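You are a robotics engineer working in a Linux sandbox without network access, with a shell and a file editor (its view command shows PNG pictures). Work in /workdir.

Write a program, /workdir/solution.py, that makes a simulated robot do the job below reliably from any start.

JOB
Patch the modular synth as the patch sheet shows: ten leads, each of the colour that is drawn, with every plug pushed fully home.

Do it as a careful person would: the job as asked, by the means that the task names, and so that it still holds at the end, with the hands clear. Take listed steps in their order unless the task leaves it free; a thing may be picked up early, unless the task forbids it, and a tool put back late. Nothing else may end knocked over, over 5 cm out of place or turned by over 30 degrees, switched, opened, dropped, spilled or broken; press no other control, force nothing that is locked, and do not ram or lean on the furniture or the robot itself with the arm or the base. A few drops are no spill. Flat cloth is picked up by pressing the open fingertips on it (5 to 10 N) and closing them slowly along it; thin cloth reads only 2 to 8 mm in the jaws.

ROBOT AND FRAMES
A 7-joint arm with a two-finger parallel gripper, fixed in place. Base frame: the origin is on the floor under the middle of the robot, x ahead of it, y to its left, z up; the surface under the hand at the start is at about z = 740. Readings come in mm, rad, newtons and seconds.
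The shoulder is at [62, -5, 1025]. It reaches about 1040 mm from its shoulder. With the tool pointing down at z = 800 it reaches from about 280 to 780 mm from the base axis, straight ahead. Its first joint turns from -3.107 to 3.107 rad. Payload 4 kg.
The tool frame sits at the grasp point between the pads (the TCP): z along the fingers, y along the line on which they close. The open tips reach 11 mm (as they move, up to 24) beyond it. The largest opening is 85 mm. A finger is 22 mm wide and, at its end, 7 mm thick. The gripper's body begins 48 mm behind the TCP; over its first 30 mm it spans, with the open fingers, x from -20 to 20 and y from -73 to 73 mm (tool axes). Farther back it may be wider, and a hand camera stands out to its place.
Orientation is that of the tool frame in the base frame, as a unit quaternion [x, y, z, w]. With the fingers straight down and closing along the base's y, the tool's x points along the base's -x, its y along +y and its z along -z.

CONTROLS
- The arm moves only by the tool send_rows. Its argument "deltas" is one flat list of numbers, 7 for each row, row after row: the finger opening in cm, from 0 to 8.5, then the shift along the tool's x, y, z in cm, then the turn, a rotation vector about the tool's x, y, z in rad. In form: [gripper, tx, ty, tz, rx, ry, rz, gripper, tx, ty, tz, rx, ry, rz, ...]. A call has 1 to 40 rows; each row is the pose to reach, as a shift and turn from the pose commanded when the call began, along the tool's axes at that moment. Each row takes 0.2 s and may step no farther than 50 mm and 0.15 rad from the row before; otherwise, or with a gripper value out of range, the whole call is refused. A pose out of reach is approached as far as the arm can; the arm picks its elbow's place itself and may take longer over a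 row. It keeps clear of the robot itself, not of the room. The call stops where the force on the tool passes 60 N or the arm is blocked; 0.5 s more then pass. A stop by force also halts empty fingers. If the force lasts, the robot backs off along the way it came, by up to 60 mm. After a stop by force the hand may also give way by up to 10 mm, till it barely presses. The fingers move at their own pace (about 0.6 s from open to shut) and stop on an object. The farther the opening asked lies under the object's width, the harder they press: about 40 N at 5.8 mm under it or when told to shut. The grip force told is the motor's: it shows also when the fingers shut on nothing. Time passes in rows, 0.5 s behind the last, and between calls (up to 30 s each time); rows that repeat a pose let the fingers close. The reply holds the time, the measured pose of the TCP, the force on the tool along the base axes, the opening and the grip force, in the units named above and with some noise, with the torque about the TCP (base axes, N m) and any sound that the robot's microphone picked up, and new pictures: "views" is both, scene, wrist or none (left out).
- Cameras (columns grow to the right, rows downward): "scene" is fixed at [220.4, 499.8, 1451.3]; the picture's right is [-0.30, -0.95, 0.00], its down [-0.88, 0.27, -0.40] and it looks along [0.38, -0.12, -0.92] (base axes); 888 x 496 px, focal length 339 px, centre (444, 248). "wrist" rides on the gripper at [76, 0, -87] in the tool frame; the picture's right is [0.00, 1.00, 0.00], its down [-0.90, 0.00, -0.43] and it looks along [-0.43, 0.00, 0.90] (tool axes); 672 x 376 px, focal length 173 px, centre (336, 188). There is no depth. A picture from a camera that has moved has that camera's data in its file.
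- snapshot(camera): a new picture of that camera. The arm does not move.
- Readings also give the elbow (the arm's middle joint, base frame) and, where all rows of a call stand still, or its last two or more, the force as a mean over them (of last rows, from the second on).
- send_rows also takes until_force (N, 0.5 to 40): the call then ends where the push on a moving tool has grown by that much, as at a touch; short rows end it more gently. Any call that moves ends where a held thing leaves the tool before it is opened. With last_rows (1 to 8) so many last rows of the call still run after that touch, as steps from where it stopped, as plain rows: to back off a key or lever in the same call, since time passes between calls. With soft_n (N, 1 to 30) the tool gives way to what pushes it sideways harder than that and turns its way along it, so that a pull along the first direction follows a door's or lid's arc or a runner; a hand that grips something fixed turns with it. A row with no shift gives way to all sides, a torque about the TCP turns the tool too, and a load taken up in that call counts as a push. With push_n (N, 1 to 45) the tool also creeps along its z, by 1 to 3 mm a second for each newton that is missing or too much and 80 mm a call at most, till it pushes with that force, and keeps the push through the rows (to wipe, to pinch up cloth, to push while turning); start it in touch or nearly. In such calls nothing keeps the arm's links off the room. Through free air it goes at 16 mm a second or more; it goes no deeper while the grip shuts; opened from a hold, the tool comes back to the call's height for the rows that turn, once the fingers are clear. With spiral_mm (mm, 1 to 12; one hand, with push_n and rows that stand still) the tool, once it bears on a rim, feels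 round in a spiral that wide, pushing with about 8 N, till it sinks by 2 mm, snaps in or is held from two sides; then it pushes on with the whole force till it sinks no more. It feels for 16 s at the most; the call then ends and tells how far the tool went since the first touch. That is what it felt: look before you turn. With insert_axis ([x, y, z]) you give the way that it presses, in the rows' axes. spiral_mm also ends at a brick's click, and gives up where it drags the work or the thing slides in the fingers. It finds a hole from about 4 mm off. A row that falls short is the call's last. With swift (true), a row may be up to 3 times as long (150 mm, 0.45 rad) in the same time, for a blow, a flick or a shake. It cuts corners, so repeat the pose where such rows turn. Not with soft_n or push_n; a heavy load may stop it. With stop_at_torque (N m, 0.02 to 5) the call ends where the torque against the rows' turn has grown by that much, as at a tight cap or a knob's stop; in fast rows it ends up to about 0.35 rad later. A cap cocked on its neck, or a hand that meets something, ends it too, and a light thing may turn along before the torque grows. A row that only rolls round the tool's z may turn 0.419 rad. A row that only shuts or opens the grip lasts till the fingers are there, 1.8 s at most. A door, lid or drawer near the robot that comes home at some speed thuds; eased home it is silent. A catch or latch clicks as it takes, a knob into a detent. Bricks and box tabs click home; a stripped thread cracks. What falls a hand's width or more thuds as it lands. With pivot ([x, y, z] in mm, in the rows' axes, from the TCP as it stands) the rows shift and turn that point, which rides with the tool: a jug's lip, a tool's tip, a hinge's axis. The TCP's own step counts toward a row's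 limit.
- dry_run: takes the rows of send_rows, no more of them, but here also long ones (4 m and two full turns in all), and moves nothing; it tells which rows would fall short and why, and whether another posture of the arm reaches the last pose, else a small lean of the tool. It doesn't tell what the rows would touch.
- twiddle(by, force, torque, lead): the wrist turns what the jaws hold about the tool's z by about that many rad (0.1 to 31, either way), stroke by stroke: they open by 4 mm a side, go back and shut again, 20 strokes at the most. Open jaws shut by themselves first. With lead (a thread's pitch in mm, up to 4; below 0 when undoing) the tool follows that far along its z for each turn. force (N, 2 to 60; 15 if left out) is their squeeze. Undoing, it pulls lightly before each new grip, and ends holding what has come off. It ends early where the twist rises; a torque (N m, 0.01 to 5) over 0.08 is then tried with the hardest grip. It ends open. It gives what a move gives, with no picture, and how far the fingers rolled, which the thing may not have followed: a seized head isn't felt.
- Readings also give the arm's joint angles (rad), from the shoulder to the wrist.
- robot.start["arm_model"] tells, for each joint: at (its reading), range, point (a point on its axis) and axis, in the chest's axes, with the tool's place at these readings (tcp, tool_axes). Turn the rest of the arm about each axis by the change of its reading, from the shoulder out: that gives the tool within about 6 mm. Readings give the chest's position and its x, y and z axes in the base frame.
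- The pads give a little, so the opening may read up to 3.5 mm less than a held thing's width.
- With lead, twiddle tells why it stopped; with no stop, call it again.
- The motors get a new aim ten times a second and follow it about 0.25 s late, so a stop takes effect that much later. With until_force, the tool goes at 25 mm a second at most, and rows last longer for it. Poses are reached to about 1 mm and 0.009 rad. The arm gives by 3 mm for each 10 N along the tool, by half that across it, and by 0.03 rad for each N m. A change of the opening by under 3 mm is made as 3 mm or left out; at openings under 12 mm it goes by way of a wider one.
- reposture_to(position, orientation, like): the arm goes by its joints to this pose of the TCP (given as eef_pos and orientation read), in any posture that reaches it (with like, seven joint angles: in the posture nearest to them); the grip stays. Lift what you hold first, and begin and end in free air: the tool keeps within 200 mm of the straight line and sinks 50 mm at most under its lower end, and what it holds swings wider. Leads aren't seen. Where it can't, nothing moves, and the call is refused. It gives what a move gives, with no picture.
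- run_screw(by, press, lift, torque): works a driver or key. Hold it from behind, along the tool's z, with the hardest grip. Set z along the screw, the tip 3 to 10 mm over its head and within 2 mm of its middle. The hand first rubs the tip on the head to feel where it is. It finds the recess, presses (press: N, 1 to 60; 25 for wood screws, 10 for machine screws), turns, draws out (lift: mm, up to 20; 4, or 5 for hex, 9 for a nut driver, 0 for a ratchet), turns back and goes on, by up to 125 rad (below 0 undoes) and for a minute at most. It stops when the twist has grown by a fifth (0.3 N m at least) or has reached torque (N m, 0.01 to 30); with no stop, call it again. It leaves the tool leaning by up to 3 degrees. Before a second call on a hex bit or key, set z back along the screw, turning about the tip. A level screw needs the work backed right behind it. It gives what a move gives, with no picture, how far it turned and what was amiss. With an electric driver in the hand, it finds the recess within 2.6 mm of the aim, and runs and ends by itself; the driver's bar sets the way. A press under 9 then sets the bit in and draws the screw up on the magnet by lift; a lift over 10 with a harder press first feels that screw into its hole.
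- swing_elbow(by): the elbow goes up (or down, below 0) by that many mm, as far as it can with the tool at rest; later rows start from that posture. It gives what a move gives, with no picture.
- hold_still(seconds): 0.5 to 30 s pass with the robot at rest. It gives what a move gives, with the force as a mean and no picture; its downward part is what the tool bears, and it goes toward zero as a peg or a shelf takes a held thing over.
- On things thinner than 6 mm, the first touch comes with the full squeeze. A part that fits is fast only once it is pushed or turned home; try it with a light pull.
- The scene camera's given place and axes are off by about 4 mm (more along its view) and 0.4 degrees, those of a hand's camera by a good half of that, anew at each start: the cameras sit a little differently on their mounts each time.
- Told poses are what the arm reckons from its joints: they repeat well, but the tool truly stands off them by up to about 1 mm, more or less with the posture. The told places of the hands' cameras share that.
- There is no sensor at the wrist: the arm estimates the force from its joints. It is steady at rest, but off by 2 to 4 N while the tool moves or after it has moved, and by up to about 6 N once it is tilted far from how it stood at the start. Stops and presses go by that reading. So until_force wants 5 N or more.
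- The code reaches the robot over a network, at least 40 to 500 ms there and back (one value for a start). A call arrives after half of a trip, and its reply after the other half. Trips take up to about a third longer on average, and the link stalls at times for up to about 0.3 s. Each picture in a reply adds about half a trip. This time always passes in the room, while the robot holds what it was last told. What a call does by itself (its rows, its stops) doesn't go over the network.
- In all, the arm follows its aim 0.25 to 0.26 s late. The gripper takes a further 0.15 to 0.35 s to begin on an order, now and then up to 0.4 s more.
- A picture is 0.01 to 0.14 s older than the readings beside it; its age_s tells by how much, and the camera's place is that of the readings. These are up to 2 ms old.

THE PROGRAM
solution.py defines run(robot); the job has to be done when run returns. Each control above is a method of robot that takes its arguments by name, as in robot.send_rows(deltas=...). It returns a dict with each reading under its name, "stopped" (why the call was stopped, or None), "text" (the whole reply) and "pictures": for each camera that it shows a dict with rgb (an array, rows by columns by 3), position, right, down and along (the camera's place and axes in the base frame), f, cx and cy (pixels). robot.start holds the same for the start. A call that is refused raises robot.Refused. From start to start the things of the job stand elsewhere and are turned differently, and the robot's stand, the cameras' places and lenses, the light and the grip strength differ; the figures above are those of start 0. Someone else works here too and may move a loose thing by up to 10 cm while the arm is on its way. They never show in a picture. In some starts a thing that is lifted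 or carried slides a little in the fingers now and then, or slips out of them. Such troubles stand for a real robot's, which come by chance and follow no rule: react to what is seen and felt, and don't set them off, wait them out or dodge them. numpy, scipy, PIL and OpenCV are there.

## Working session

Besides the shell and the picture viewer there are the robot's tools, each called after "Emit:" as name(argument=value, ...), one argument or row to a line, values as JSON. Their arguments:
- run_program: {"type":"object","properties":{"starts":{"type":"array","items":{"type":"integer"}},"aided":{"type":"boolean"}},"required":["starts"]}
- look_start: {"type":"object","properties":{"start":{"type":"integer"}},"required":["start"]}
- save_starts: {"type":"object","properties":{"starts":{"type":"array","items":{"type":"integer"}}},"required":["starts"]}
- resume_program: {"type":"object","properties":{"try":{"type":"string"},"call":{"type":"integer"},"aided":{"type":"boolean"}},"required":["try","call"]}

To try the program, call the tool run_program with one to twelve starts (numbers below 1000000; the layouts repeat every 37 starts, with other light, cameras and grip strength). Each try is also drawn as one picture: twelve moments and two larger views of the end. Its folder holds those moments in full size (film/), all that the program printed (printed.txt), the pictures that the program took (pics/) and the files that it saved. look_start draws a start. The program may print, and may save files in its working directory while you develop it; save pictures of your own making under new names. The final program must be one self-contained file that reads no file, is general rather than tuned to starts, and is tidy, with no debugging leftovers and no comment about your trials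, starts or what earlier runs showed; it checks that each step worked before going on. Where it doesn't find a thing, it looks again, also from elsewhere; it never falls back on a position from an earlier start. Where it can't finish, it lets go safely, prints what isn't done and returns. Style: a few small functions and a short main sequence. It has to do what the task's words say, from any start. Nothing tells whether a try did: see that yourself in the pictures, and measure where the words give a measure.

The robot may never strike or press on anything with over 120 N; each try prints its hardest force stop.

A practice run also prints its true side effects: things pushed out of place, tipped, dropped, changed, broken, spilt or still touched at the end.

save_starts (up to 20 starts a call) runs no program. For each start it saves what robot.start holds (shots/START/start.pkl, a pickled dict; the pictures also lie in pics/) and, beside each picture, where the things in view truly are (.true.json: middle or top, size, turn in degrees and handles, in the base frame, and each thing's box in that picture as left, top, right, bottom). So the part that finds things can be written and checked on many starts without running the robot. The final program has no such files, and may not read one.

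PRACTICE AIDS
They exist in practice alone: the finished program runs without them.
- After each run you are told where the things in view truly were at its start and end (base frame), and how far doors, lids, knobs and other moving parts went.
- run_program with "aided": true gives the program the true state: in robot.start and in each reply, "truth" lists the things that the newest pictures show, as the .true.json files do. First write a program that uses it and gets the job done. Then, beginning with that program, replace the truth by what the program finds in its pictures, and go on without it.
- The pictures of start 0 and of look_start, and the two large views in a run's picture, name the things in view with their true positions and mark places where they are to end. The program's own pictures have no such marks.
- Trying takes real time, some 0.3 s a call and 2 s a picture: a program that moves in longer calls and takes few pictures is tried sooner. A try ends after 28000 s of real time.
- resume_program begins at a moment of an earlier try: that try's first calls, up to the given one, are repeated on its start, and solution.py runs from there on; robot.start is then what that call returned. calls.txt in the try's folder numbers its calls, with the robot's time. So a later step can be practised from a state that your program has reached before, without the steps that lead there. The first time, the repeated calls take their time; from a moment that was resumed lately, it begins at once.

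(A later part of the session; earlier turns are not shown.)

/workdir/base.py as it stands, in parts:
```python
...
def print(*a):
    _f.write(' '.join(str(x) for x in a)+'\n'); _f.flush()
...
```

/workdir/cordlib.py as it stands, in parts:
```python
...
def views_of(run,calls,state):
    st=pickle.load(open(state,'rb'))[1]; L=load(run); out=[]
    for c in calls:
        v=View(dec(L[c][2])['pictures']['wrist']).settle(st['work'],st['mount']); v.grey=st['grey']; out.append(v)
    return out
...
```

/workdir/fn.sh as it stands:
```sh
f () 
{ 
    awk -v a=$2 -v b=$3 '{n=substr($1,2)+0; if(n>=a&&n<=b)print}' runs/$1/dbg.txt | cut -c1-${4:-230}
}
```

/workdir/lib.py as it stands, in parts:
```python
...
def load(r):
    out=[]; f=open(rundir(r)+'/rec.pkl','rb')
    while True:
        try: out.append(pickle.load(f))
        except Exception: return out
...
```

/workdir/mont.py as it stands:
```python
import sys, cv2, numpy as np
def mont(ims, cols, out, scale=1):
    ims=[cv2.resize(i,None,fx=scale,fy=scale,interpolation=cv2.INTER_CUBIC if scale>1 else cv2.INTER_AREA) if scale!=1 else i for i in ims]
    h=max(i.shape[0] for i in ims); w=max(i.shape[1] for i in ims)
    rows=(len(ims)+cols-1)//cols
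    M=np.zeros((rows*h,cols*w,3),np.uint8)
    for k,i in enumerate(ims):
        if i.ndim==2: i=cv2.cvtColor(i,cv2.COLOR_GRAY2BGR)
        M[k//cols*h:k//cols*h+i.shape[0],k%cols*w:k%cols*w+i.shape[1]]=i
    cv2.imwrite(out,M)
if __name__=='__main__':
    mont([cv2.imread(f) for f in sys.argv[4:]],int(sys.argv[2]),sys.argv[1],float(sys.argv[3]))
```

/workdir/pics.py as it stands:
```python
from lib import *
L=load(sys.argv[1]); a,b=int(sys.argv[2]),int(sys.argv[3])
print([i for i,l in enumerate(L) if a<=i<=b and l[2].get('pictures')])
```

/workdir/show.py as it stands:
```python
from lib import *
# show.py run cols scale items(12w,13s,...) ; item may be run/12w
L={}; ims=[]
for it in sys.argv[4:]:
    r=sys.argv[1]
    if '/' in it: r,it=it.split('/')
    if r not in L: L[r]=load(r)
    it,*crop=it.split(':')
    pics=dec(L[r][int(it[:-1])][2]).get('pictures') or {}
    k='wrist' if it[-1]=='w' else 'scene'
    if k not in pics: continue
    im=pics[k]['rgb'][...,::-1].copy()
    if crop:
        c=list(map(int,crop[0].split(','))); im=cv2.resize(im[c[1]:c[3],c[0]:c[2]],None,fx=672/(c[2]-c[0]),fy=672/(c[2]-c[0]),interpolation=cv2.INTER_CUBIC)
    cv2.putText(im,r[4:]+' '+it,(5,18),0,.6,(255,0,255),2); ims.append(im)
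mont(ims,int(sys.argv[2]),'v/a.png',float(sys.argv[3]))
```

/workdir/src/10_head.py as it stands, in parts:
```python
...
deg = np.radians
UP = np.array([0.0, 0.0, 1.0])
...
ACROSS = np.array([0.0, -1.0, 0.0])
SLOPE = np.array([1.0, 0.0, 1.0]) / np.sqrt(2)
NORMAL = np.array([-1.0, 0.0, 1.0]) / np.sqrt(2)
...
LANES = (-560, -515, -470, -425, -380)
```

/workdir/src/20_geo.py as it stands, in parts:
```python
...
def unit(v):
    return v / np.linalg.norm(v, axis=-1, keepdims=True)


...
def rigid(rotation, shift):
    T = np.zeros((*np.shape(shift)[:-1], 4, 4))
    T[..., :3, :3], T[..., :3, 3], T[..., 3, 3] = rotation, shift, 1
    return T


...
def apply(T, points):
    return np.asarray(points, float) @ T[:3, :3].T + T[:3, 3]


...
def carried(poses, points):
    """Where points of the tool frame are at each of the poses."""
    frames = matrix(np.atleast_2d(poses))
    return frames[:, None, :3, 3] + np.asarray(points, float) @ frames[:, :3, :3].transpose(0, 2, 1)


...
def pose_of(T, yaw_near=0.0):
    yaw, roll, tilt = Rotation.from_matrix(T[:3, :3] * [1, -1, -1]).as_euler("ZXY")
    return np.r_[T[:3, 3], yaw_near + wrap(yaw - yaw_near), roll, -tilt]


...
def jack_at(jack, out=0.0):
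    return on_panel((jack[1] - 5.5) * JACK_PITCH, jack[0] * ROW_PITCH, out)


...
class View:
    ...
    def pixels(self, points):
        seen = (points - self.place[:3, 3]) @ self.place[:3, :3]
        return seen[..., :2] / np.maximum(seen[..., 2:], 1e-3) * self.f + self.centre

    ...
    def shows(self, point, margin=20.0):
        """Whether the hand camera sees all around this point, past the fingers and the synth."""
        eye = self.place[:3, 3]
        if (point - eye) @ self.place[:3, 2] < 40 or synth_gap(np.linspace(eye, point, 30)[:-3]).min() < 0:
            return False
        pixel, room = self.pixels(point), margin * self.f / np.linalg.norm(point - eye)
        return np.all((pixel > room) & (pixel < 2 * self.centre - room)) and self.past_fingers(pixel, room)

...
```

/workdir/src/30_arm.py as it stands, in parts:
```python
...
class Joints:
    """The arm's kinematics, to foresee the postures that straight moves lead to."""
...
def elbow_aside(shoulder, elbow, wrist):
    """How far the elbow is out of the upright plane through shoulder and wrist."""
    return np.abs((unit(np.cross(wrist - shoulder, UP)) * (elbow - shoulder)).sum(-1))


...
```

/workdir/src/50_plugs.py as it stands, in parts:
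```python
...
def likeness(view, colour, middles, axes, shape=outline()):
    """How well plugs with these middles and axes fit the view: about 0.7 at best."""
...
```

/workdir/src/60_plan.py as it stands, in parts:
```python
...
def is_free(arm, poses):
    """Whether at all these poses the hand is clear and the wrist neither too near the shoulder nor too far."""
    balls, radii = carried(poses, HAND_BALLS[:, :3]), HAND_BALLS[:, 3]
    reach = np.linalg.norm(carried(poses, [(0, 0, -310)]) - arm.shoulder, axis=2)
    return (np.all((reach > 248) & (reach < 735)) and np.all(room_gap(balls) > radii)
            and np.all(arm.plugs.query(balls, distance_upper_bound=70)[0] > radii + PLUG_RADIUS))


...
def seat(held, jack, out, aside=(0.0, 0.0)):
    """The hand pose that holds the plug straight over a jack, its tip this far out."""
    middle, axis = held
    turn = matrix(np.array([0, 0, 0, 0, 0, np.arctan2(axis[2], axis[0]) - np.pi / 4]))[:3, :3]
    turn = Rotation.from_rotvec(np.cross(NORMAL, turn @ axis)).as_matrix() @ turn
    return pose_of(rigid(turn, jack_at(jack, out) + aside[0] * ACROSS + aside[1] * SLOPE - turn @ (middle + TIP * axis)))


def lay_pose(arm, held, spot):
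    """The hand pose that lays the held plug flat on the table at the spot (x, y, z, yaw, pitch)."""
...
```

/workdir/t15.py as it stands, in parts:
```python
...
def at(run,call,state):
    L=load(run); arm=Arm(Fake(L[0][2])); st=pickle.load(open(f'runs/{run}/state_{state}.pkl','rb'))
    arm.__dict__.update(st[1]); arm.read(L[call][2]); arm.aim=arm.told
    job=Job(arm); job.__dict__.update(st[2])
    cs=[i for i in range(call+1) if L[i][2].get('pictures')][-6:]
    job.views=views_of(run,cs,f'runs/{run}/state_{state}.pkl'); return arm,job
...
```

```bash
cd /workdir && . fn.sh; f 016_start3 176 209 260 | grep -v '^ ' | head -30; echo; f 016_start0 121 133; f 016_start0 364 378;  f 016_start0 456 471 | head; echo; f 016_start1 184 283; echo; f 016_start8 354 402
```

```text
[182 274s 226r] fit [0.43 0.24 0.   0.  ] 83 0.17
[182 274s 227r] loose blue [  42.34 -379.69    8.1    -0.9     0.67] [-161.85 -375.84    5.9    -2.32    0.65] [ -86.53 -148.86    6.6     0.18    0.63] [ -80.84 -182.34    6.95    0.17    0.62]
[182 274s 227r] STEP yellow (0, 2) [ 1.11  0.56 -0.35  1.44  0.31  1.08 -0.81]
[182 274s 227r] loose yellow [  40.47 -425.89    7.68   -0.66    0.62] [-203.31 -411.92    5.58   -2.63    0.56] [-118.06   30.84    6.27   -0.09    0.54] [-114.93   64.84    6.38   -0.09    0.54]
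[185 280s 231r] swing 182.99611108204027 [ 2.08  0.76  1.02  2.49  0.47 -0.3  -1.39]
[186 284s 232r] swung 48.235685280210866 [ 1.62  0.56  0.32  2.48 -0.88 -0.44 -0.02]
[187 287s 234r] : [-209.1, 274.8, 1195.9] joints allow a turn about the tool's z of: [3.316, -5.061] the forearm leant on something, up to 97 N chest position: [0.7, -0.9, 1024.6] chest axes: [[1.0, 0.0, -0.0009], [0
[187 287s 234r] TROUBLE the move fell short (stopped in row 3: the arm was blocked (forearm on something outside); the commanded pose is now the measured one)
[187 287s 234r] swing 271.79707769182454 [ 2.37  1.14  1.32  2.21 -1.04  0.45  0.08]
[188 292s 236r] swung 121.8928936055673 [ 2.02  0.75  0.64  2.2   0.93  0.36 -1.85]
[202 309s 248r] fit [0.49 0.15 0.   0.17] 87 0.21
[202 309s 248r] STEP yellow (0, 2) [-0.04  0.72 -0.08  1.11 -0.03  1.2   0.72]
[202 309s 248r] loose yellow [  40.35 -426.32    7.37   -0.67    0.62] [-203.55 -412.28    5.66   -2.63    0.56] [-118.06   30.89    5.71   -0.1     0.54] [-115.07   64.81    5.69   -0.1     0.54]
[207 322s 255r] : [-126.0, 286.0, 1272.0] joints allow a turn about the tool's z of: [3.491, -5.411] the forearm leant on something, up to 71 N chest position: [-0.1, 0.0, 1024.8] chest axes: [[1.0, 0.0001, -0.0001],
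[207 322s 255r] TROUBLE the move fell short (stopped in row 3: the arm was blocked (forearm on something outside); the commanded pose is now the measured one)
[207 322s 255r] swing 208.18360948242352 [ 2.17  0.93  1.01  2.29 -1.09  0.14  0.14]
[208 323s 256r] swung 48.455690055456756 [ 1.69  0.6   0.3   2.38 -1.35 -0.43  0.44]
[209 325s 257r] : [37.0, 236.9, 1371.9] joints allow a turn about the tool's z of: [3.491, -5.411] chest position: [-0.1, -0.1, 1024.8] chest axes: [[1.0, 0.0, 0.0], [0.0, 1.0, 0.0], [0.0, 0.0, 1.0]] hardest press of
[209 325s 257r] Traceback (most recent call last):

[121 171s 137r] fit [ 0.12  0.25 -0.   -0.49] 103 0.19
[121 171s 138r] loose red [  50.39 -612.29    5.85    0.08    0.71] [-141.86 -299.83    6.24    0.05    0.55] [-217.76 -555.86    9.69    2.1     0.54] [-143.78 -265.9     6.39    0.06    0.54]
[121 171s 139r] loose white [  81.93 -306.82    8.81    2.99    0.89] [-71.19 -96.98   9.23   0.09   0.81] [  86.4  -273.35    9.1     3.06    0.81] [ -66.62 -130.27    9.57    0.06    0.79] [ 145.87 -318.7     6.73   -0.33    0.4
[121 171s 139r] loose yellow [-152.45  262.9     6.54   -0.35    0.53] [-161.95  230.64    6.34   -0.32    0.51] [-114.96    5.26    6.46    0.03    0.43] [-116.08   39.22    6.82    0.03    0.43]
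[121 171s 139r] STEP yellow (2, 2) [ 1.33  0.79  0.14  0.96 -0.04  1.26 -0.47]
[126 180s 144r] close [-152.45  262.9     6.54   -0.35   -0.09    0.53] 2 [-151.44  262.5     7.08   -0.29   -0.09    0.59]
[127 180s 145r] grasp [ 0. 12.] 0 0
[129 183s 146r] lowered False [-0.46 -0.28 -0.51] [ 1.78 -0.89  0.1 ]
[131 186s 149r] held [-0.36 -0.77  0.01] 0.46 10.8
[131 186s 149r] TROUBLE no way to a lane
[364 493s 399r] fit [ 0.26  0.38  0.   -0.33] 99 0.22
[364 493s 400r] STEP yellow (1, 0) [ 0.28  1.    0.43  0.56 -0.46  1.51  0.71]
[364 493s 400r] loose yellow [-132.99  110.05   16.23    2.34    0.45] [-116.31   39.21    7.26    0.03    0.42] [-115.26    5.28    6.86    0.02    0.41]
[364 493s 400r] end [-128.77  104.96   22.5 ]
[372 507s 409r] close [-132.99  110.05   16.23    2.34    0.57    0.45] 3 [-133.71  109.86   16.16    2.34    0.54    0.6 ]
[373 507s 410r] grasp [ 0. 42.] 12 19
[375 510s 414r] lowered False [ 0.99  0.03 -0.41] [ 1.78 -0.75  1.7 ]
[377 513s 420r] held [8.82 1.83 0.07] 0.35 10.1
[377 513s 420r] TROUBLE no way to the jack
[456 618s 541r] fit [ 0.21  0.44  0.   -0.33] 100 0.16
[456 618s 541r] STEP yellow (1, 0) [ 0.17  1.   -0.    0.56 -0.09  1.48  0.61]
[456 618s 541r] loose yellow [-73.47 112.26   9.79   1.47   0.48] [-114.56    0.35    6.59    0.14    0.4 ] [-118.29   36.67    6.21    0.13    0.39]
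[456 618s 541r] end [-72.96 105.41  16.6 ]
[462 628s 550r] close [-73.47 112.26   9.79   1.47   0.32   0.48] 2 [-73.02 112.22   8.73   1.48   0.26   0.53]
[463 628s 551r] grasp [10. 48.] 8 3
[465 632s 554r] lowered False [ 0.28 -0.28 -0.51] [-0.25 -1.84  2.5 ]
[467 635s 559r] held [ 0.59  0.05 -0.02] 0.55 10.8
[470 640s 573r] : [234.0, 328.0, 1223.0] joints allow a turn about the tool's z of: [2.967, -3.491] chest position: [-0.4, -0.5, 1024.9] chest axes: [[1.0, 0.0, 0.0003], [0.0, 1.0, 0.0006], [-0.0003, -0.0006, 1.0]]
[470 640s 573r] TROUBLE the move fell short (None)

[184 266s 225r] fit [ 0.12 -0.05  0.    0.  ] 105 0.2
[184 266s 226r] loose blue [-180.33 -391.33    8.16   -2.25    0.63] [  41.49 -379.59    7.49   -0.68    0.61] [ -92.32 -200.48    7.29    0.17    0.53] [ -97.64 -167.08    7.32    0.16    0.53]
[184 266s 226r] STEP yellow (0, 2) [ 0.35  0.66 -0.66  1.37  0.54  1.19 -1.18]
[184 266s 226r] loose yellow [  40.52 -426.25    8.83   -0.16    0.62] [-153.64 -294.94    8.88    1.78    0.43] [-154.09   -1.06    7.9     0.19    0.37]
[189 272s 230r] swing 206.04380175150854 [-1.01  0.8  -1.09  2.29  0.67  0.38 -0.29]
[190 277s 232r] swung 24.624618552854955 [-0.37  0.48 -0.14  2.31 -0.94  0.51  1.34]
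[191 279s 233r] swing 167.334425378503 [ 1.5   0.66  1.02  2.35 -0.34  0.31  0.02]
[192 283s 235r] swung 31.039102868811625 [ 0.97  0.48  0.25  2.33  0.89  0.46 -1.26]
[193 284s 236r] close [-154.09   -1.06    7.9     0.19   -0.04    0.37] 3 [-155.56   11.77    6.28   -0.05   -0.09    0.53] [-154.06   -2.35    5.23    0.15   -0.05    0.53]
[194 284s 236r] grasp [10. 12.] 0 20
[196 288s 238r] lowered True [ 0.18 -1.2   7.41] [ 0.3  -1.08  1.9 ]
[196 288s 238r] TROUBLE something is under the fingers
[210 304s 250r] fit [0.18 0.06 0.   0.17] 105 0.25
[210 304s 250r] STEP yellow (0, 2) [-0.68  0.47  0.13  1.55 -0.18  1.02  0.78]
[210 304s 250r] loose yellow [  40.53 -426.2     8.81   -0.14    0.62] [-153.51 -295.28    8.49    1.78    0.43] [-154.17   -0.84    8.28    0.21    0.38] [-156.07   13.1     8.56   -0.09    0.37]
[215 312s 255r] swing 244.99944541110273 [ 1.96  1.09  1.1   2.47 -0.56  0.12 -1.13]
[216 317s 257r] swung 133.47432673088036 [ 1.69  0.85  0.64  2.46  1.32  0.4  -3.06]
[218 320s 260r] close [-156.07   13.1     8.56   -0.09   -0.12    0.37] 2 [-155.67   14.      8.01   -0.06   -0.06    0.55] [-152.84   -1.44    6.16    0.12    0.08    0.55]
[219 320s 260r] grasp [-20.  48.] 0 16
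[219 320s 260r] swing 150.46198446179065 [ 1.73  0.87  0.71  2.46  1.28  0.33 -3.  ]
[220 321s 261r] swung 140.70560130712565 [ 1.7   0.85  0.67  2.46  1.3   0.37 -3.03]
[221 325s 263r] swing 157.1224700393059 [ 1.66  0.74  0.86  2.5   1.18  0.1  -2.64]
[222 327s 264r] swung 63.95719597322395 [ 1.34  0.61  0.4   2.48  1.46  0.42 -2.97]
[224 331s 266r] lowered False [ 0.06  0.84 -0.12] [-0.13 -1.82  3.3 ]
[225 333s 267r] swing 276.5278365021553 [ 1.86  1.39  1.08  2.48  0.87 -0.25 -2.65]
[226 338s 274r] swung 142.95525797373008 [ 1.52  1.07  0.55  2.47 -1.18 -0.45 -0.59]
[227 339s 276r] held [ 2.   -1.19 -0.07] 0.73 11.2
[228 339s 277r] swing 165.8671797594892 [ 1.8   0.94  0.74  2.48 -1.78 -0.31  0.01]
[229 342s 279r] swung 28.89235153881976 [ 1.39  0.8   0.16  2.47 -1.68 -0.77 -0.14]
[233 350s 289r] poke [0. 0.] [-0.97  0.67  5.19] 6.1 False 11.2
[234 353s 294r] push [-2.17 -0.13  9.98] 2.4 None 10.8
[235 356s 298r] push [-1.91 -0.28 16.05] 22.3 None 10.8
[238 360s 301r] TROUBLE the plug did not snap in
[242 365s 304r] unwind [-0.89  0.06 -0.8   2.12 -2.99 -0.25  3.01]
[243 374s 309r] unwound [-0.25  0.03 -0.13  2.13 -0.08  0.25  0.1 ]
[255 389s 320r] fit [ 0.23 -0.07  0.    0.17] 98 0.19
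[255 389s 320r] STEP yellow (0, 2) [ 0.55  0.59 -0.28  1.38  0.3   1.12 -1.  ]
[255 389s 320r] loose yellow [  41.   -426.68    8.57   -0.16    0.62] [-146.11   13.46    9.97   -1.61    0.47] [-153.58 -294.97    8.9     1.78    0.43]
[263 400s 328r] close [-146.11   13.46    9.97   -1.61    0.22    0.47] 3 [-146.16   13.07    8.61   -1.59    0.24    0.68]
[264 400s 328r] grasp [ 0. 48.] 0 0
[266 404s 330r] lowered False [-0.27 -0.62 -1.28] [-0.94 -3.91  0.3 ]
[268 406s 333r] held [ 0.35  0.1  -0.  ] 0.77 10.8
[271 412s 341r] HEARD snap
[273 415s 346r] poke [0. 0.] [ 1.64 -0.17  2.56] 1.6 True 10.8
[275 418s 351r] poke [ 0.  -1.5] [ 0.35 -0.74  2.38] 2.2 True 10.8
[277 422s 357r] poke [0.  1.5] [0.1  1.1  4.43] 7.9 False 10.8
[278 425s 361r] push [0.08 1.35 4.99] 4.5 None 10.8
[279 427s 365r] push [-0.12  2.    5.03] 5.8 None 10.8
[282 432s 372r] TROUBLE the plug did not snap in

[354 664s 527r] fit [ 0.06  0.23 -0.   -0.17] 87 0.16
[354 664s 528r] STEP white (1, 1) [-0.41  0.67  0.82  1.4  -0.63  1.23  1.25]
[354 664s 529r] loose white [  49.81 -288.64    8.32   -2.92    0.83] [-111.01  -19.62   10.45   -1.31    0.77] [  42.19 -255.84    8.96   -2.92    0.68] [-231.11 -516.11   13.58    1.29    0.62] [-239.41 -477.65    7.09   -1.45  
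[354 664s 529r] end [-112.65  -18.79   12.18]
[356 672s 535r] swing 174.76520560084367 [ 1.38  0.41  1.88  2.34 -0.41  0.52 -0.13]
[357 675s 537r] swung 36.50586535002192 [ 1.89  0.05  2.08  2.34  0.5   0.52 -1.08]
[359 679s 541r] dry row 1: joint 1, 7 at its end (1 is at the shoulder); short by 17.0 mm  2 [ 3.06 -0.98  2.1   2.06  1.23  1.55 -3.06]
[360 679s 541r] dry row 1: joint 1, 7 at its end (1 is at the shoulder); short by 18.0 mm  1 [ 3.06 -0.98  2.1   2.06  1.23  1.55 -3.06]
[361 679s 541r] swing 213.54018280814526 [ 3.06 -0.98  2.1   2.06  1.23  1.55 -3.06]
[362 682s 542r] swung 213.8193754065623 [ 3.06 -0.98  2.09  2.06  1.23  1.55 -3.06]
[363 683s 544r] swing 208.63722871410678 [ 3.06 -1.06  2.11  1.85  1.14  1.66 -2.79]
[364 685s 547r] swung 208.13785006001606 [ 3.06 -1.06  2.11  1.85  1.14  1.66 -2.79]
[365 686s 550r] close [-111.01  -19.62   10.45   -1.31    0.17    0.77] 2 [-110.89  -20.57   10.82   -1.3     0.35    0.87]
[366 686s 551r] grasp [ 0. 48.] 0 0
[366 686s 551r] swing 213.68963730174514 [ 3.06 -0.98  2.09  2.06  1.23  1.55 -3.06]
[367 689s 552r] swung 213.40704833685945 [ 3.06 -0.98  2.09  2.06  1.23  1.55 -3.06]
[369 693s 554r] lowered False [-0.39  0.19  0.52] [ 0.2   0.01 -1.7 ]
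[370 694s 556r] swing 229.7748996943967 [ 2.84 -1.05  2.09  2.17  1.41  1.37 -3.04]
[371 696s 559r] swung 138.78870884999426 [ 3.05 -0.83  2.48  2.16  1.28  1.01 -2.93]
[372 698s 562r] held [0.48 0.82 0.05] 0.64 10.7
[375 707s 579r] swing 162.8922132819102 [ 2.81 -0.84  2.14  1.63  0.79  1.06 -0.92]
[376 709s 583r] swung 72.03615920908432 [ 3.06 -0.66  2.63  1.63  0.37  0.89 -0.58]
[378 713s 590r] poke [0. 0.] [-0.57  0.02  1.15] -0.1 True 10.7
[380 717s 597r] poke [ 0.  -1.5] [ 1.11 -1.7   4.42] 2.6 True 10.7
[381 720s 604r] push [0.21 0.08 9.5 ] 0.1 None 11.1
[382 724s 610r] push [ 0.34 -1.67 14.41] 26.0 None 11.1
[385 729s 617r] TROUBLE the plug did not snap in
[389 735s 621r] unwind [ 1.67 -0.06  1.76  2.15  0.08  0.25 -0.02]
[390 741s 625r] unwound [ 0.01  0.04  0.1   2.13 -0.09  0.25  0.1 ]
[402 759s 642r] fit [ 0.05  0.39  0.   -0.17] 90 0.14
[402 759s 642r] STEP white (1, 1) [-0.59  0.6   0.49  1.4  -0.42  1.15  1.1 ]
[402 759s 644r] loose white [  49.95 -288.66    8.4    -2.92    0.85] [  42.   -255.88    9.01   -2.93    0.67] [-235.95 -522.41    7.27    1.27    0.6 ] [-238.78 -477.76    7.38   -1.52    0.54] [ 153.9  -270.5     7.12    0.06  
[402 759s 644r] end [-6.38 73.52 62.69]
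[402 759s 644r] TROUBLE no white plug is seen
```

View /workdir/runs/016_start3/film.png

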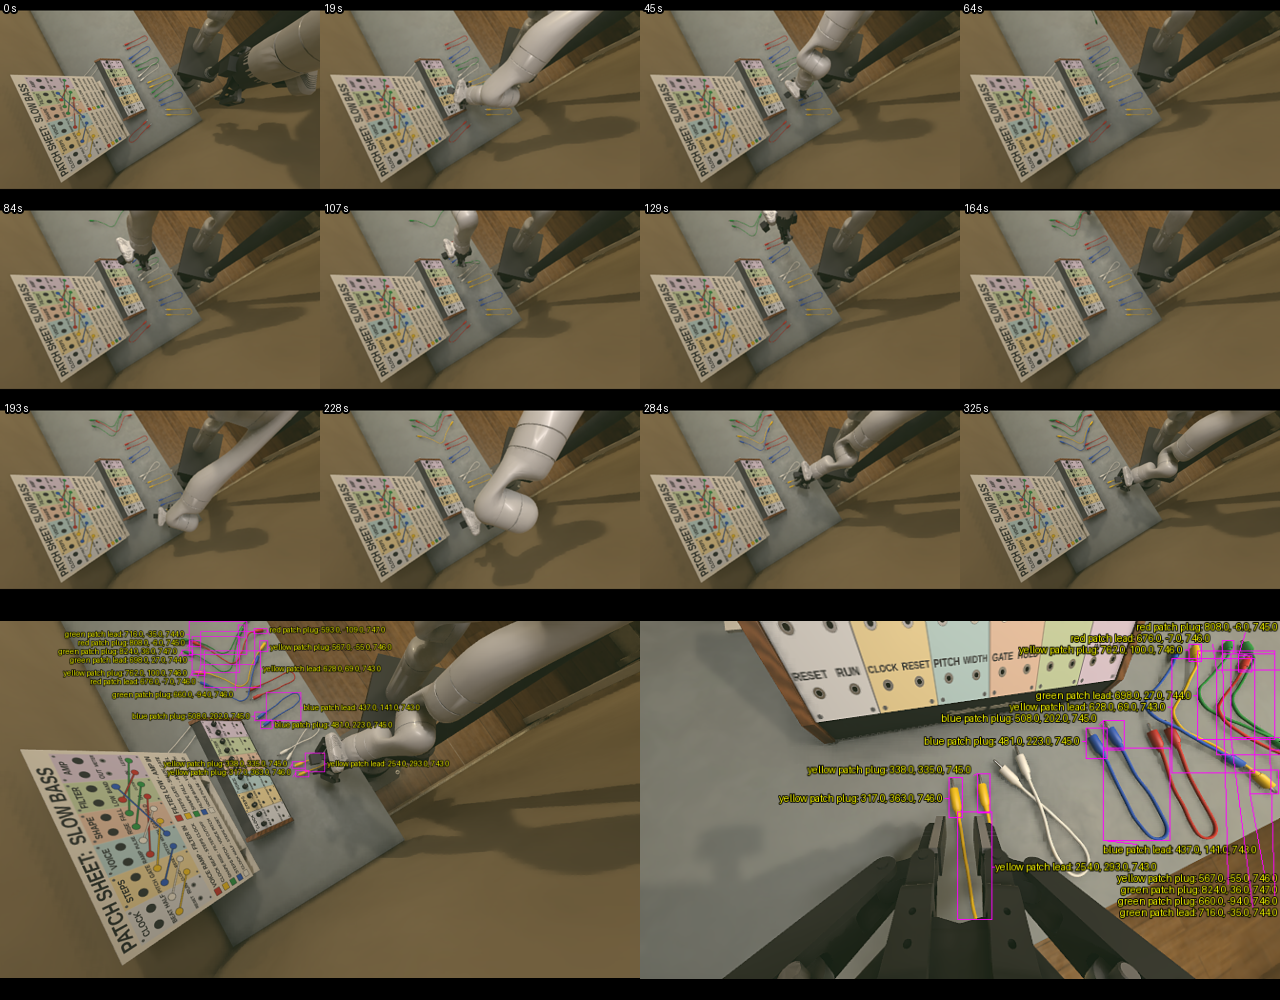

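```bash
cd /workdir && cat lib.py | head -40; cat > t16.py <<'EOF'
from lib import *
import glob
def bend(sh,T):
    wrist=T[:,:3,3]-310*T[:,:3,2]; span=wrist-sh; d=np.linalg.norm(span,axis=1,keepdims=True)
    side=unit(np.cross(UP,span)); along=(420**2-315**2+d*d)/(2*d); rise=np.sqrt(np.maximum(420**2-along**2,0))
    el=along*span/d+rise*np.cross(span/d,side); f=unit(span-el)
    a=(T[:,:3,2]*np.cross(side,f)).sum(1); b=(T[:,:3,2]*side).sum(1)
    return np.hypot(np.maximum(a,0),b),d[:,0],(el[:,:2]*unit(span[:,:2])).sum(1)/420
R=[]
for d in sorted(glob.glob('runs/01[3-6]*')):
    L=load(d.split('/')[1]); J=Joints(L[0][2]) if 'arm_model' in L[0][2] else None
    if J is None: continue
    prev=None
    for i,(n,kw,o) in enumerate(L):
        if 'joint angles' not in o or n=='dry_run': continue
        T=rigid(Rotation.from_quat(o['orientation']).as_matrix(),o['eef_pos']); lean=elbow_aside(J.points[1],np.array(o['elbow']),apply(T,(0,0,-310)))
        if n=='send_rows' and prev is not None:
            D=np.array(kw['deltas']).reshape(-1,7); Ts=prev[0]@rigid(Rotation.from_rotvec(D[:,4:]).as_matrix(),D[:,1:4]*10)
            b,r,q2=bend(J.points[1],np.concatenate([prev[0][None],Ts]))
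            if len(D)>1 and prev[1]<100: R.append((b.min(),r.min(),q2.min(),prev[1],lean,abs(o['joint angles'][2])))
        prev=(T,lean)
R=np.array(R); print(len(R), np.linalg.norm(J.points[3]-J.points[1]),np.linalg.norm(J.points[5]-J.points[3]),J.limits)
for lo,hi in ((0,.1),(.1,.2),(.2,.3),(.3,.4),(.4,.5),(.5,.6),(.6,1.1)):
  for rl,rh in ((0,290),(290,340),(340,400),(400,800)):
    m=(R[:,0]>=lo)&(R[:,0]<hi)&(R[:,1]>=rl)&(R[:,1]<rh)
    if m.sum(): print(lo,rl,m.sum(),np.percentile(R[m,4],[50,90,100]).round(),np.percentile(R[m,5],[50,90,100]).round(1))
EOF
python3 t16.py
```

```text
import pickle,glob,sys,time,cv2,numpy as np,build
from mont import mont
np.set_printoptions(suppress=True,linewidth=200,precision=2)
def log(*a): print(*a)
def checkpoint(j): pass
def keep(j): pass
def resumed(j): return False
exec(compile(build.source(),"SRC","exec"))
def rundir(r): return ([d for d in [f'/workdir/runs/{r}'] if glob.glob(d)] or sorted(glob.glob(f'/workdir/runs/*{r}')) or sorted(glob.glob(f'/workdir/runs/{r}*')))[-1]
def load(r):
    out=[]; f=open(rundir(r)+'/rec.pkl','rb')
    while True:
        try: out.append(pickle.load(f))
        except Exception: return out
def dec(o):
    o=dict(o)
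    if o.get('pictures'): o['pictures']={k:{**p,'rgb':cv2.imdecode(p['rgb'],1)} for k,p in o['pictures'].items()}
    return o
class End(BaseException): pass
class Replay:
    class Refused(Exception): pass
    def __init__(s,r,stop=10**9): s.L=load(r); s.start=dec(s.L[0][2]); s.n=0; s.stop=stop
    def __getattr__(s,name):
        def call(**kw):
            s.n+=1
            if s.n>=len(s.L) or s.n>s.stop: raise End()
            assert s.L[s.n][0]==name,(s.n,name,s.L[s.n][0])
            return dec(s.L[s.n][2])
        return call
1150 420.78205760227 314.4439377695172 [[-3.05 -2.2  -3.05  0.03 -3.05 -2.04 -3.05]
 [ 3.05  2.2   3.05  2.53  3.05  2.04  3.05]]
0 0 13 [ 20. 110. 182.] [0.1 0.6 0.9]
0 290 23 [ 22.  99. 237.] [0.1 0.5 1.4]
0 340 11 [ 47. 143. 230.] [0.2 0.8 1.1]
0 400 3 [60. 62. 62.] [0.3 0.4 0.4]
0.1 0 7 [ 76. 183. 206.] [0.6 1.1 1.1]
0.1 290 17 [ 39. 245. 287.] [0.3 1.6 2.1]
0.1 340 24 [20. 64. 88.] [0.1 1.7 2.1]
0.1 400 12 [ 61. 130. 205.] [0.4 1.  1. ]
0.2 0 5 [144. 198. 208.] [1.  1.4 1.5]
0.2 290 25 [ 74. 130. 174.] [0.4 0.8 2.6]
0.2 340 15 [17. 72. 91.] [0.4 0.6 1.8]
0.2 400 21 [ 31. 228. 246.] [0.2 1.1 1.2]
0.3 0 7 [112. 226. 245.] [0.9 1.1 1.1]
0.3 290 2 [108. 137. 144.] [0.6 0.8 0.8]
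0.3 340 38 [ 53. 105. 155.] [0.4 0.6 2.2]
0.3 400 33 [ 32.  83. 113.] [0.2 0.5 0.7]
0.4 0 6 [155. 244. 272.] [0.7 1.2 1.3]
0.4 290 3 [ 79. 176. 200.] [0.7 0.7 0.7]
0.4 340 8 [ 66. 107. 123.] [0.3 0.7 0.7]
0.4 400 43 [ 53.  77. 146.] [0.3 0.6 0.9]
0.5 0 8 [ 91. 110. 112.] [0.4 0.6 0.6]
0.5 290 4 [ 43. 171. 214.] [0.5 1.6 2.1]
0.5 340 10 [ 64. 111. 112.] [0.4 0.8 0.8]
0.5 400 57 [ 49.  88. 159.] [0.3 0.7 0.9]
0.6 0 11 [ 28. 150. 287.] [0.1 0.7 1.2]
0.6 290 13 [ 26.  89. 169.] [0.4 0.8 0.9]
0.6 340 151 [ 13.  54. 109.] [0.3 0.7 1. ]
0.6 400 580 [ 34.  80. 176.] [0.3 0.6 2.6]
```

```bash
cd /workdir && cat > t17.py <<'EOF'
from t15 import *
L=load('016_start0')
st=pickle.load(open('runs/016_start0/state_456.pkl','rb'))
arm,job=at('016_start0',456,456); print(arm.shoulder)
for i in (468,469,470):
    print(L[i][0],L[i][2]['text'][:700].replace('\n',' | '))
for sl in (34,42,48,54):
    held=(np.array([-5,0,18])+6.5*np.array([np.cos(deg(sl)),0,np.sin(deg(sl))]),np.array([np.cos(deg(sl)),0,np.sin(deg(sl))]))
    print(sl,[round(np.linalg.norm(carried(seat(held,j,-14),[(0,0,-310)])[0,0]-arm.shoulder)) for j in [(1,0),(1,1),(1,2),(0,2),(1,9),(0,11)]])
arm,job=at('016_start0',131,121); print(arm.pose,arm.q,job.lanes)
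held=(np.array([0,0,18.]),np.array([np.cos(deg(12)),0,np.sin(deg(12))]))
for lane in LANES:
  for far,yaw in itertools.product((80,40),deg([-15,-35])):
    laid=lay_pose(arm,held,np.array([far,lane,5.5,yaw,0])); print(lane,far,round(np.linalg.norm(carried(laid,[(0,0,-310)])[0,0]-arm.shoulder)),is_free(arm,[laid]),end=' | ')
  print()
EOF
python3 t17.py; grep -n "lane" runs/016_start0/dbg.txt | head -5; cat shoulders.txt 2>/dev/null; ls
```

```text
[-667.44  -51.83  284.76]
dry_run every row is in reach
send_rows clock: 637.9 | eef_pos: [390.9, 554.9, 926.2] | orientation: [0.741, 0.668, 0.051, -0.047] | ft_force: [3.5, -4.2, -5.1] | torque: [0.21, 0.48, -0.17] | grip_width: 10.8 | gripper_force: 39.5 | joint angles: [0.937, 0.817, -0.145, 1.021, 0.049, 1.185, 0.422] | elbow: [246.1, 244.1, 1313.0] | joints allow a turn about the tool's z of: [3.84, -2.967] | chest position: [0.0, 0.0, 1024.9] | chest axes: [[1.0, 0.0, -0.0001], [0.0, 1.0, 0.0], [0.0001, 0.0, 1.0]]
send_rows clock: 640.5 | eef_pos: [394.4, 616.3, 883.3] | orientation: [0.93, 0.366, 0.031, -0.007] | ft_force: [-3.1, -10.8, 13.0] | torque: [-0.1, 0.12, -0.12] | grip_width: 10.8 | gripper_force: 39.6 | joint angles: [1.096, 1.08, 0.047, 0.59, -0.016, 1.417, -0.323] | elbow: [234.0, 328.0, 1223.0] | joints allow a turn about the tool's z of: [2.967, -3.491] | chest position: [-0.4, -0.5, 1024.9] | chest axes: [[1.0, 0.0, 0.0003], [0.0, 1.0, 0.0006], [-0.0003, -0.0006, 1.0]]
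34 [793, 785, 778, 745, 764, 737]
42 [751, 743, 736, 702, 721, 694]
48 [719, 711, 703, 669, 688, 661]
54 [687, 678, 670, 636, 654, 627]
[-172.83  268.6    93.16   -0.29   -0.      0.3 ] [ 1.68  0.77  0.36  1.52 -0.01  0.71 -0.95] [-515, -470]
-560 80 841 False | -560 80 837 False | -560 40 809 False | -560 40 804 False | 
-515 80 815 False | -515 80 812 False | -515 40 782 False | -515 40 779 False | 
-470 80 792 False | -470 80 790 False | -470 40 758 False | -470 40 755 False | 
-425 80 770 False | -425 80 769 False | -425 40 735 True | -425 40 734 True | 
-380 80 750 False | -380 80 751 False | -380 40 714 True | -380 40 714 True | 
11:[40 54s 39r] lane -425
20:[72 99s 74r] lane -380
30:[101 139s 106r] lane -560
41:[131 186s 149r] TROUBLE no way to a lane
56:[181 254s 205r] TROUBLE no way to a lane
S.pkl
base.py
build.py
coarse.pkl
cordlib.py
dev_head.py
e1.py
exp.py
fit0.py
fn.sh
lib.py
m_e1.py
m_survey.py
m_x1.py
m_x2.py
mont.py
pics
pics.py
rep.py
runs
shots
show.py
solution.py
src
src_v1
st.pkl
start0
sub.py
t1.py
t10.py
t11.py
t12.py
t13.py
t14.py
t15.py
t16.py
t17.py
t2.py
t3.py
t4.py
t5.py
t6.py
t7.py
t8.py
t9.py
v
x1.pkl
```

```bash
cd /workdir && cat > t18.py <<'EOF'
from t15 import *
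def trace(run,state,calls,jack):
    L=load(run); st=pickle.load(open(f'runs/{run}/state_{state}.pkl','rb'))[1]; W=st['work']; B=np.array([ACROSS,SLOPE,-NORMAL])
    for i in calls:
        n,kw,o=L[i]
        if n!='send_rows': print(i,n); continue
        T=np.linalg.inv(W)@rigid(Rotation.from_quat(o['orientation']).as_matrix(),o['eef_pos'])
        print(i,len(kw['deltas'])//7,kw.get('until_force'),'tcp',B@(T[:3,3]-jack_at(jack)),'ang',np.degrees(pose_of(T)[3:]),'F',B@W[:3,:3].T@o['ft_force'],'M',B@W[:3,:3].T@o['torque'],o['grip_width'],o.get('heard'),(o['stopped'] or '')[:90])
if __name__=='__main__':
    trace('016_start8',354,range(376,386),(1,1)); print()
    trace('016_start8',319,range(333,341),(0,3)); print()
    trace('016_start1',210,range(231,239),(0,2))
EOF
python3 t18.py; python3 pics.py 016_start8 354 402;  python3 pics.py 016_start1 210 255
```

```text
376 swing_elbow
377 2 None tcp [  0.43  17.01 -47.43] ang [2.16 2.1  2.72] F [-0.08 -2.48 -0.22] M [ 0.54 -0.11  0.14] 10.7 None 
378 8 9 tcp [ -0.37  16.63 -42.73] ang [2.27 1.98 2.38] F [-0.94 -1.46  0.1 ] M [ 0.27 -0.32 -0.02] 10.7 None stopped in row 8: the force on the tool changed by as much as was asked; the commanded pos
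379 2 None tcp [  0.6   14.76 -46.72] ang [1.81 1.77 2.95] F [-1.68 -1.    0.56] M [ 0.14 -0.54 -0.14] 10.7 None 
380 8 9 tcp [  1.1   14.29 -39.69] ang [1.82 1.89 3.18] F [-0.12 -1.42 -2.56] M [ 0.31 -0.35  0.02] 10.7 None stopped in row 8: the force on the tool changed by as much as was asked; the commanded pos
381 15 17 tcp [ -0.22  16.15 -34.58] ang [1.57 1.43 3.07] F [ 2.49  0.33 -0.1 ] M [ 0.26 -0.25  0.19] 11.1 None stopped in row 11: the force on the tool changed by as much as was asked; the commanded po
382 13 25 tcp [  0.09  15.11 -29.4 ] ang [1.68 1.64 2.15] F [  3.84   3.55 -26.01] M [-0.09 -0.73 -0.11] 11.1 None 
383 1 None tcp [  0.31  14.9  -29.6 ] ang [1.47 2.01 2.83] F [ 1.43  2.05 -0.36] M [ 0.27 -0.54 -0.04] 11.1 None 
384 1 None tcp [  0.31  14.83 -29.53] ang [1.35 1.89 2.71] F [-1.6  -0.57 -1.7 ] M [ 0.25 -0.4  -0.05] 16.6 None 
385 4 None tcp [  -0.61   67.73 -106.04] ang [ 0.04  0.3  19.93] F [-1.33 -0.42 -1.12] M [ 0.13 -0.29  0.1 ] 16.6 None 

333 dry_run
334 12 None tcp [  65.61  -38.17 -121.  ] ang [18.95  0.44  7.93] F [-1.33 -1.05 -0.49] M [ 0.13 -0.26 -0.06] 11.1 None 
335 9 None tcp [  0.35  19.92 -49.75] ang [1.8  1.76 2.61] F [-0.21 -0.08 -1.92] M [ 0.28 -0.02  0.01] 11.1 None 
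336 2 None tcp [  0.23  19.71 -47.  ] ang [1.8  1.65 2.72] F [-0.87 -2.09 -0.82] M [ 0.37 -0.1  -0.07] 11.1 None 
337 8 9 tcp [  0.44  20.08 -38.85] ang [1.8  1.65 2.61] F [-0.27 -0.02 -4.97] M [ 0.26 -0.09 -0.17] 10.7 None 
338 15 17 tcp [  0.28  19.66 -28.38] ang [1.79 1.63 1.81] F [  1.33  -0.67 -17.35] M [-0.03 -0.23 -0.19] 11.1 snap 
339 1 None tcp [  0.32  19.24 -28.66] ang [1.8  1.65 2.72] F [-2.06 -0.8   2.03] M [ 0.2  -0.2  -0.27] 11.1 None 
340 1 None tcp [  0.66  18.55 -28.93] ang [1.8  1.65 2.72] F [-2.26 -1.8   0.89] M [ 0.14 -0.26 -0.34] 16.6 None 

231 2 None tcp [ -1.14  17.94 -49.96] ang [-3.08 -3.23  2.88] F [ 1.44 -0.05 -0.47] M [0.02 0.4  0.02] 11.2 None 
232 2 None tcp [ -1.18  18.94 -47.41] ang [-3.08 -3.23  2.88] F [ 1.94  0.13 -0.58] M [0.03 0.33 0.09] 11.2 None 
233 8 9 tcp [ -1.35  19.58 -39.41] ang [-3.07 -3.24  2.77] F [ 2.41  1.56 -6.07] M [-0.18  0.17  0.05] 11.2 None 
234 15 17 tcp [ -2.33  18.89 -34.59] ang [-2.61 -3.15  2.63] F [ 1.19 -0.42 -2.4 ] M [-0.05  0.57  0.03] 10.8 None stopped in row 13: the force on the tool changed by as much as was asked; the commanded po
235 13 25 tcp [ -1.95  19.   -28.4 ] ang [-3.05 -2.82  2.28] F [  2.34   0.74 -22.31] M [-0.6   0.25 -0.  ] 10.8 None 
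236 1 None tcp [ -1.81  18.58 -28.53] ang [-3.29 -2.65  2.96] F [ 1.32 -0.06 -1.61] M [-0.36  0.2  -0.12] 10.8 None 
237 1 None tcp [ -1.92  18.72 -28.54] ang [-3.29 -2.65  2.96] F [ 1.17  1.42 -0.84] M [-0.19  0.13  0.02] 16.7 None 
238 4 None tcp [  -0.88   91.78 -124.76] ang [-0.2   0.06 20.19] F [ 0.17 -0.06 -0.91] M [-0.12  0.08  0.13] 16.7 None 
[354, 358, 363, 372, 392, 394, 396, 398, 400, 402]
[210, 214, 217, 227, 245, 247, 249, 251, 253, 255]
```

```bash
cd /workdir && cat > t19.py <<'EOF'
from t15 import *
def crops(run,state,calls,jacks,r=45,out=14):
    vs=views_of(run,calls,f'runs/{run}/state_{state}.pkl'); ims=[]
    for j in jacks:
      for v in vs:
        c=v.pixels(jack_at(j,out)); s=r*v.f/np.linalg.norm(jack_at(j,out)-v.place[:3,3]); k=150/s
        M=np.array([[k,0,150-k*c[0]],[0,k,150-k*c[1]]]); im=cv2.warpAffine(v.rgb[...,::-1].copy(),M,(300,300),flags=cv2.INTER_CUBIC)
        for o in (0,25): cv2.circle(im,tuple((M@np.r_[v.pixels(jack_at(j,o)),1]).astype(int)),2,(255,0,255),-1)
        ims.append(im)
    return ims
if __name__=='__main__':
    ims=crops('016_start8',402,[392,394,396,398],[(1,1),(0,3)],30)+crops('016_start1',255,[249,251,253,255],[(0,2)],30)
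    mont(ims,4,'v/a.png',1)
EOF
python3 t19.py
```

```text
(no output)
```

View /workdir/v/a.png

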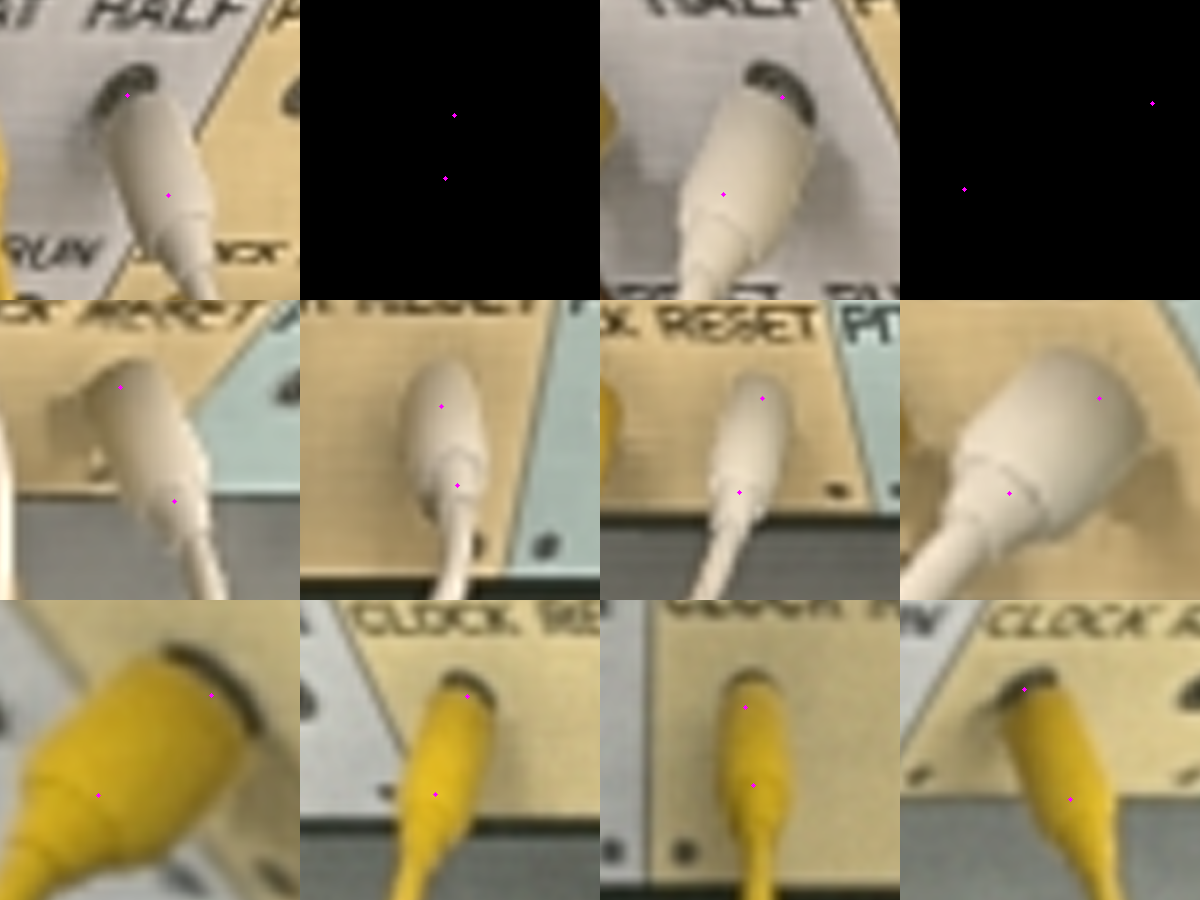

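```bash
cd /workdir && grep -h "held" runs/016*/dbg.txt | awk '{print $1,$5,$6,$7,$8,$9,$10,$11}' | tr '\n' ';' | cut -c1-2500; python3 show.py 016_start8 3 0.6 372w:276,150,396,270 332w:276,150,396,270 331w:276,150,396,270 016_start1/227w:276,150,396,270 016_start1/268w:276,150,396,270 016_start0/377w:276,150,396,270 016_start0/467w:276,150,396,270
```

```text
[39 [-0.34 -0.63 0.01] 0.56 10.8  ;[71 [ 0.05 -0.74 0. ] 0.58 10.8;[100 [-3.13 -0.93 0. ] 0.33 10.8 ;[131 [-0.36 -0.77 0.01] 0.46 10.8  ;[181 [-0.22 -0.58 -0.03] 0.47 10.8  ;[207 [-1.39 -0.4 0. ] 0.44 10.8 ;[234 [-0.48 -0.42 -0.01] 0.39 10.8  ;[261 [-0.52 -0.53 -0. ] 0.41 10.8 ;[288 [-0.23 -0.33 -0. ] 0.36 10.8 ;[315 [-0.31 -0.55 -0.01] 0.24 10.8  ;[342 [ 0.33 -0.51 0.01] 0.65 10.8 ;[377 [8.82 1.83 0.07] 0.35 10.1  ;[406 [ 1.27 0.76 -0. ] 0.34 10.8;[435 [-8.98 -0.42 -0.02] 0.32 10.8  ;[467 [ 0.59 0.05 -0.02] 0.55 10.8 ;arm.go(*plan_carry(arm, step=30)      ;[40 [-0.29 -0.49 -0.01] 0.54 10.8  ;[73 [-0.45 -0.6 -0.01] 0.57 10.8  ;[102 [ 0.81 -1.04 -0.01] 0.26 10.8 ;[132 [-0.1 -0.61 -0. ] 0.37 10.8 ;[164 [-1.31 -0.49 -0.01] 0.41 10.8  ;[227 [ 2. -1.19 -0.07] 0.73 11.2 ;[268 [ 0.35 0.1 -0. ] 0.77 10.8;[39 [-0.82 0.72 0. ] 0.61 10.9 ;[71 [-1. 0.9 -0. ] 0.61 10.9 ;[100 [0.76 0.7 0.01] 0.35 10.9  ;[130 [-0.32 1.08 0. ] 0.49 10.9 ;[162 [-0.58 0.5 0. ] 0.41 10.9 ;held if tether is None else self.other_end(colour, mate));[41 [-0.1 0.31 0.01] 0.59 10.7  ;[73 [-0.57 0.54 0. ] 0.61 10.7 ;[106 [ 0.67 -0.59 -0.01] 0.75 10.7 ;[137 [-0.6 0.54 0.01] 0.45 10.7  ;[169 [-0.35 0.66 0. ] 0.34 10.7 ;[202 [-0.42 0.36 -0. ] 0.47 10.7 ;[232 [ 0.02 0.71 -0.01] 0.69 10.7 ;[268 [ 0.91 0.44 -0.01] 0.69 10.7 ;[301 [ 0.06 1.66 -0.03] 0.47 10.7 ;[332 [1.43 0.17 0.04] 0.81 11.1  ;[372 [0.48 0.82 0.05] 0.64 10.7  ;
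```

View /workdir/v/a.png

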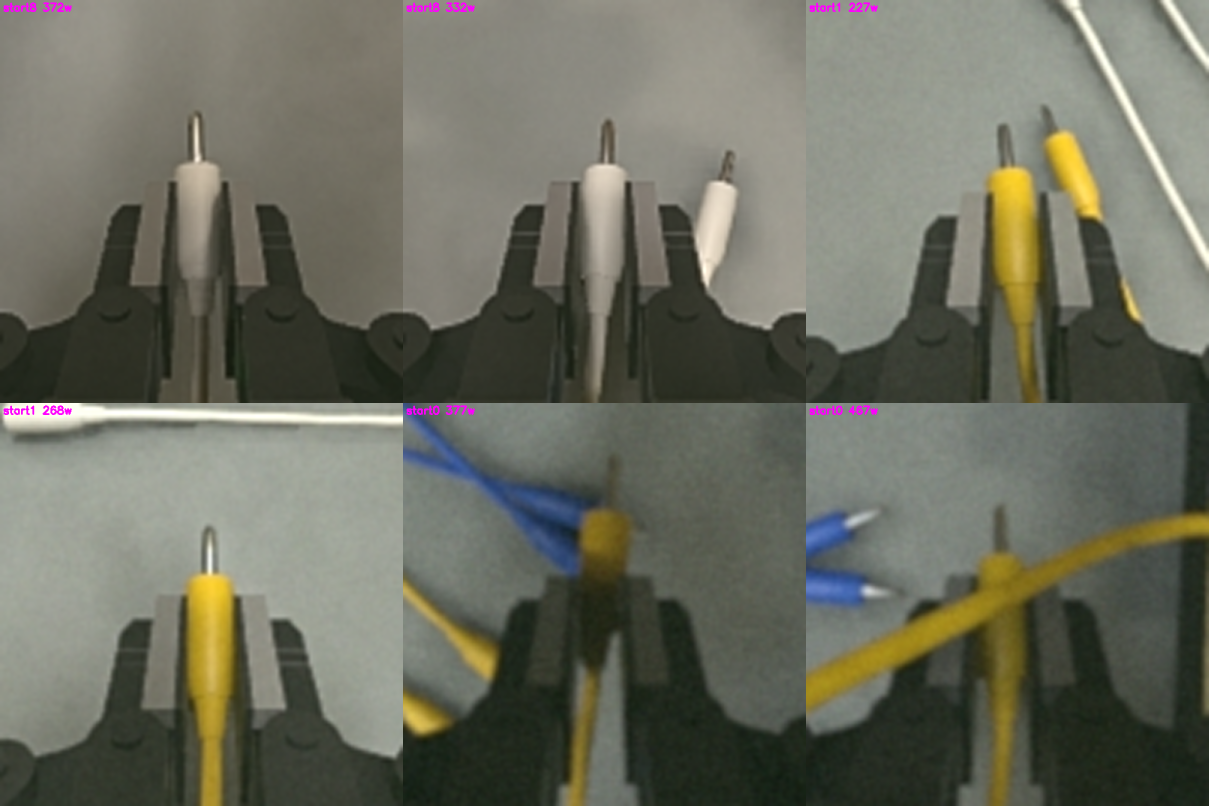

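```bash
cd /workdir && cat > t20.py <<'EOF'
from t15 import *
def depth(views,colour,jack):
    outs=np.arange(9,24,0.5)
    fits=np.array([likeness(v,colour,jack_at(jack,outs),np.tile(-NORMAL,(len(outs),1))) for v in views if v.shows(jack_at(jack,14),10)])
    s=fits.mean(0); return outs[s.argmax()],s.max().round(2),len(fits),outs[fits.argmax(1)]
for run,c,js in (('016_start8',402,[('yellow',0,2),('yellow',1,0),('white',0,3),('white',1,1),('white',1,2),('yellow',0,4),('blue',0,4)]),('016_start1',255,[('yellow',0,2)]),('016_start1',295,[('yellow',0,2)]),('016_start0',364,[('yellow',0,2)]),('016_start0',421,[('yellow',0,2)])):
    arm,job=at(run,c,c)
    for col,*j in js: print(run,c,col,j,*depth(job.views,col,tuple(j)))
EOF
python3 t20.py
```

```text
016_start8 402 yellow [0, 2] 14.0 0.51 5 [12.  14.  15.  14.5 14. ]
016_start8 402 yellow [1, 0] 14.0 0.67 2 [13.  14.5]
016_start8 402 white [0, 3] 21.0 0.43 5 [21.  16.  23.5 21.5 21. ]
016_start8 402 white [1, 1] 22.0 0.24 2 [23.5 22. ]
016_start8 402 white [1, 2] 23.5 0.03 3 [ 9.  20.  23.5]
016_start8 402 yellow [0, 4] 21.5 0.02 6 [ 9.  16.  10.  16.5 23.5 20.5]
016_start8 402 blue [0, 4] 23.5 0.01 6 [17.5 23.5 23.  23.  17.5 23.5]
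016_start1 255 yellow [0, 2] 18.5 0.56 5 [18.5 16.5 19.  20.5 18.5]
016_start1 295 yellow [0, 2] 14.0 0.55 5 [14.5 15.  15.5 14.5 14. ]
016_start0 364 yellow [0, 2] 14.5 0.48 5 [13.5 13.  14.5 15.  14.5]
016_start0 421 yellow [0, 2] 14.5 0.5 5 [13.  12.5 14.5 14.5 15. ]
```

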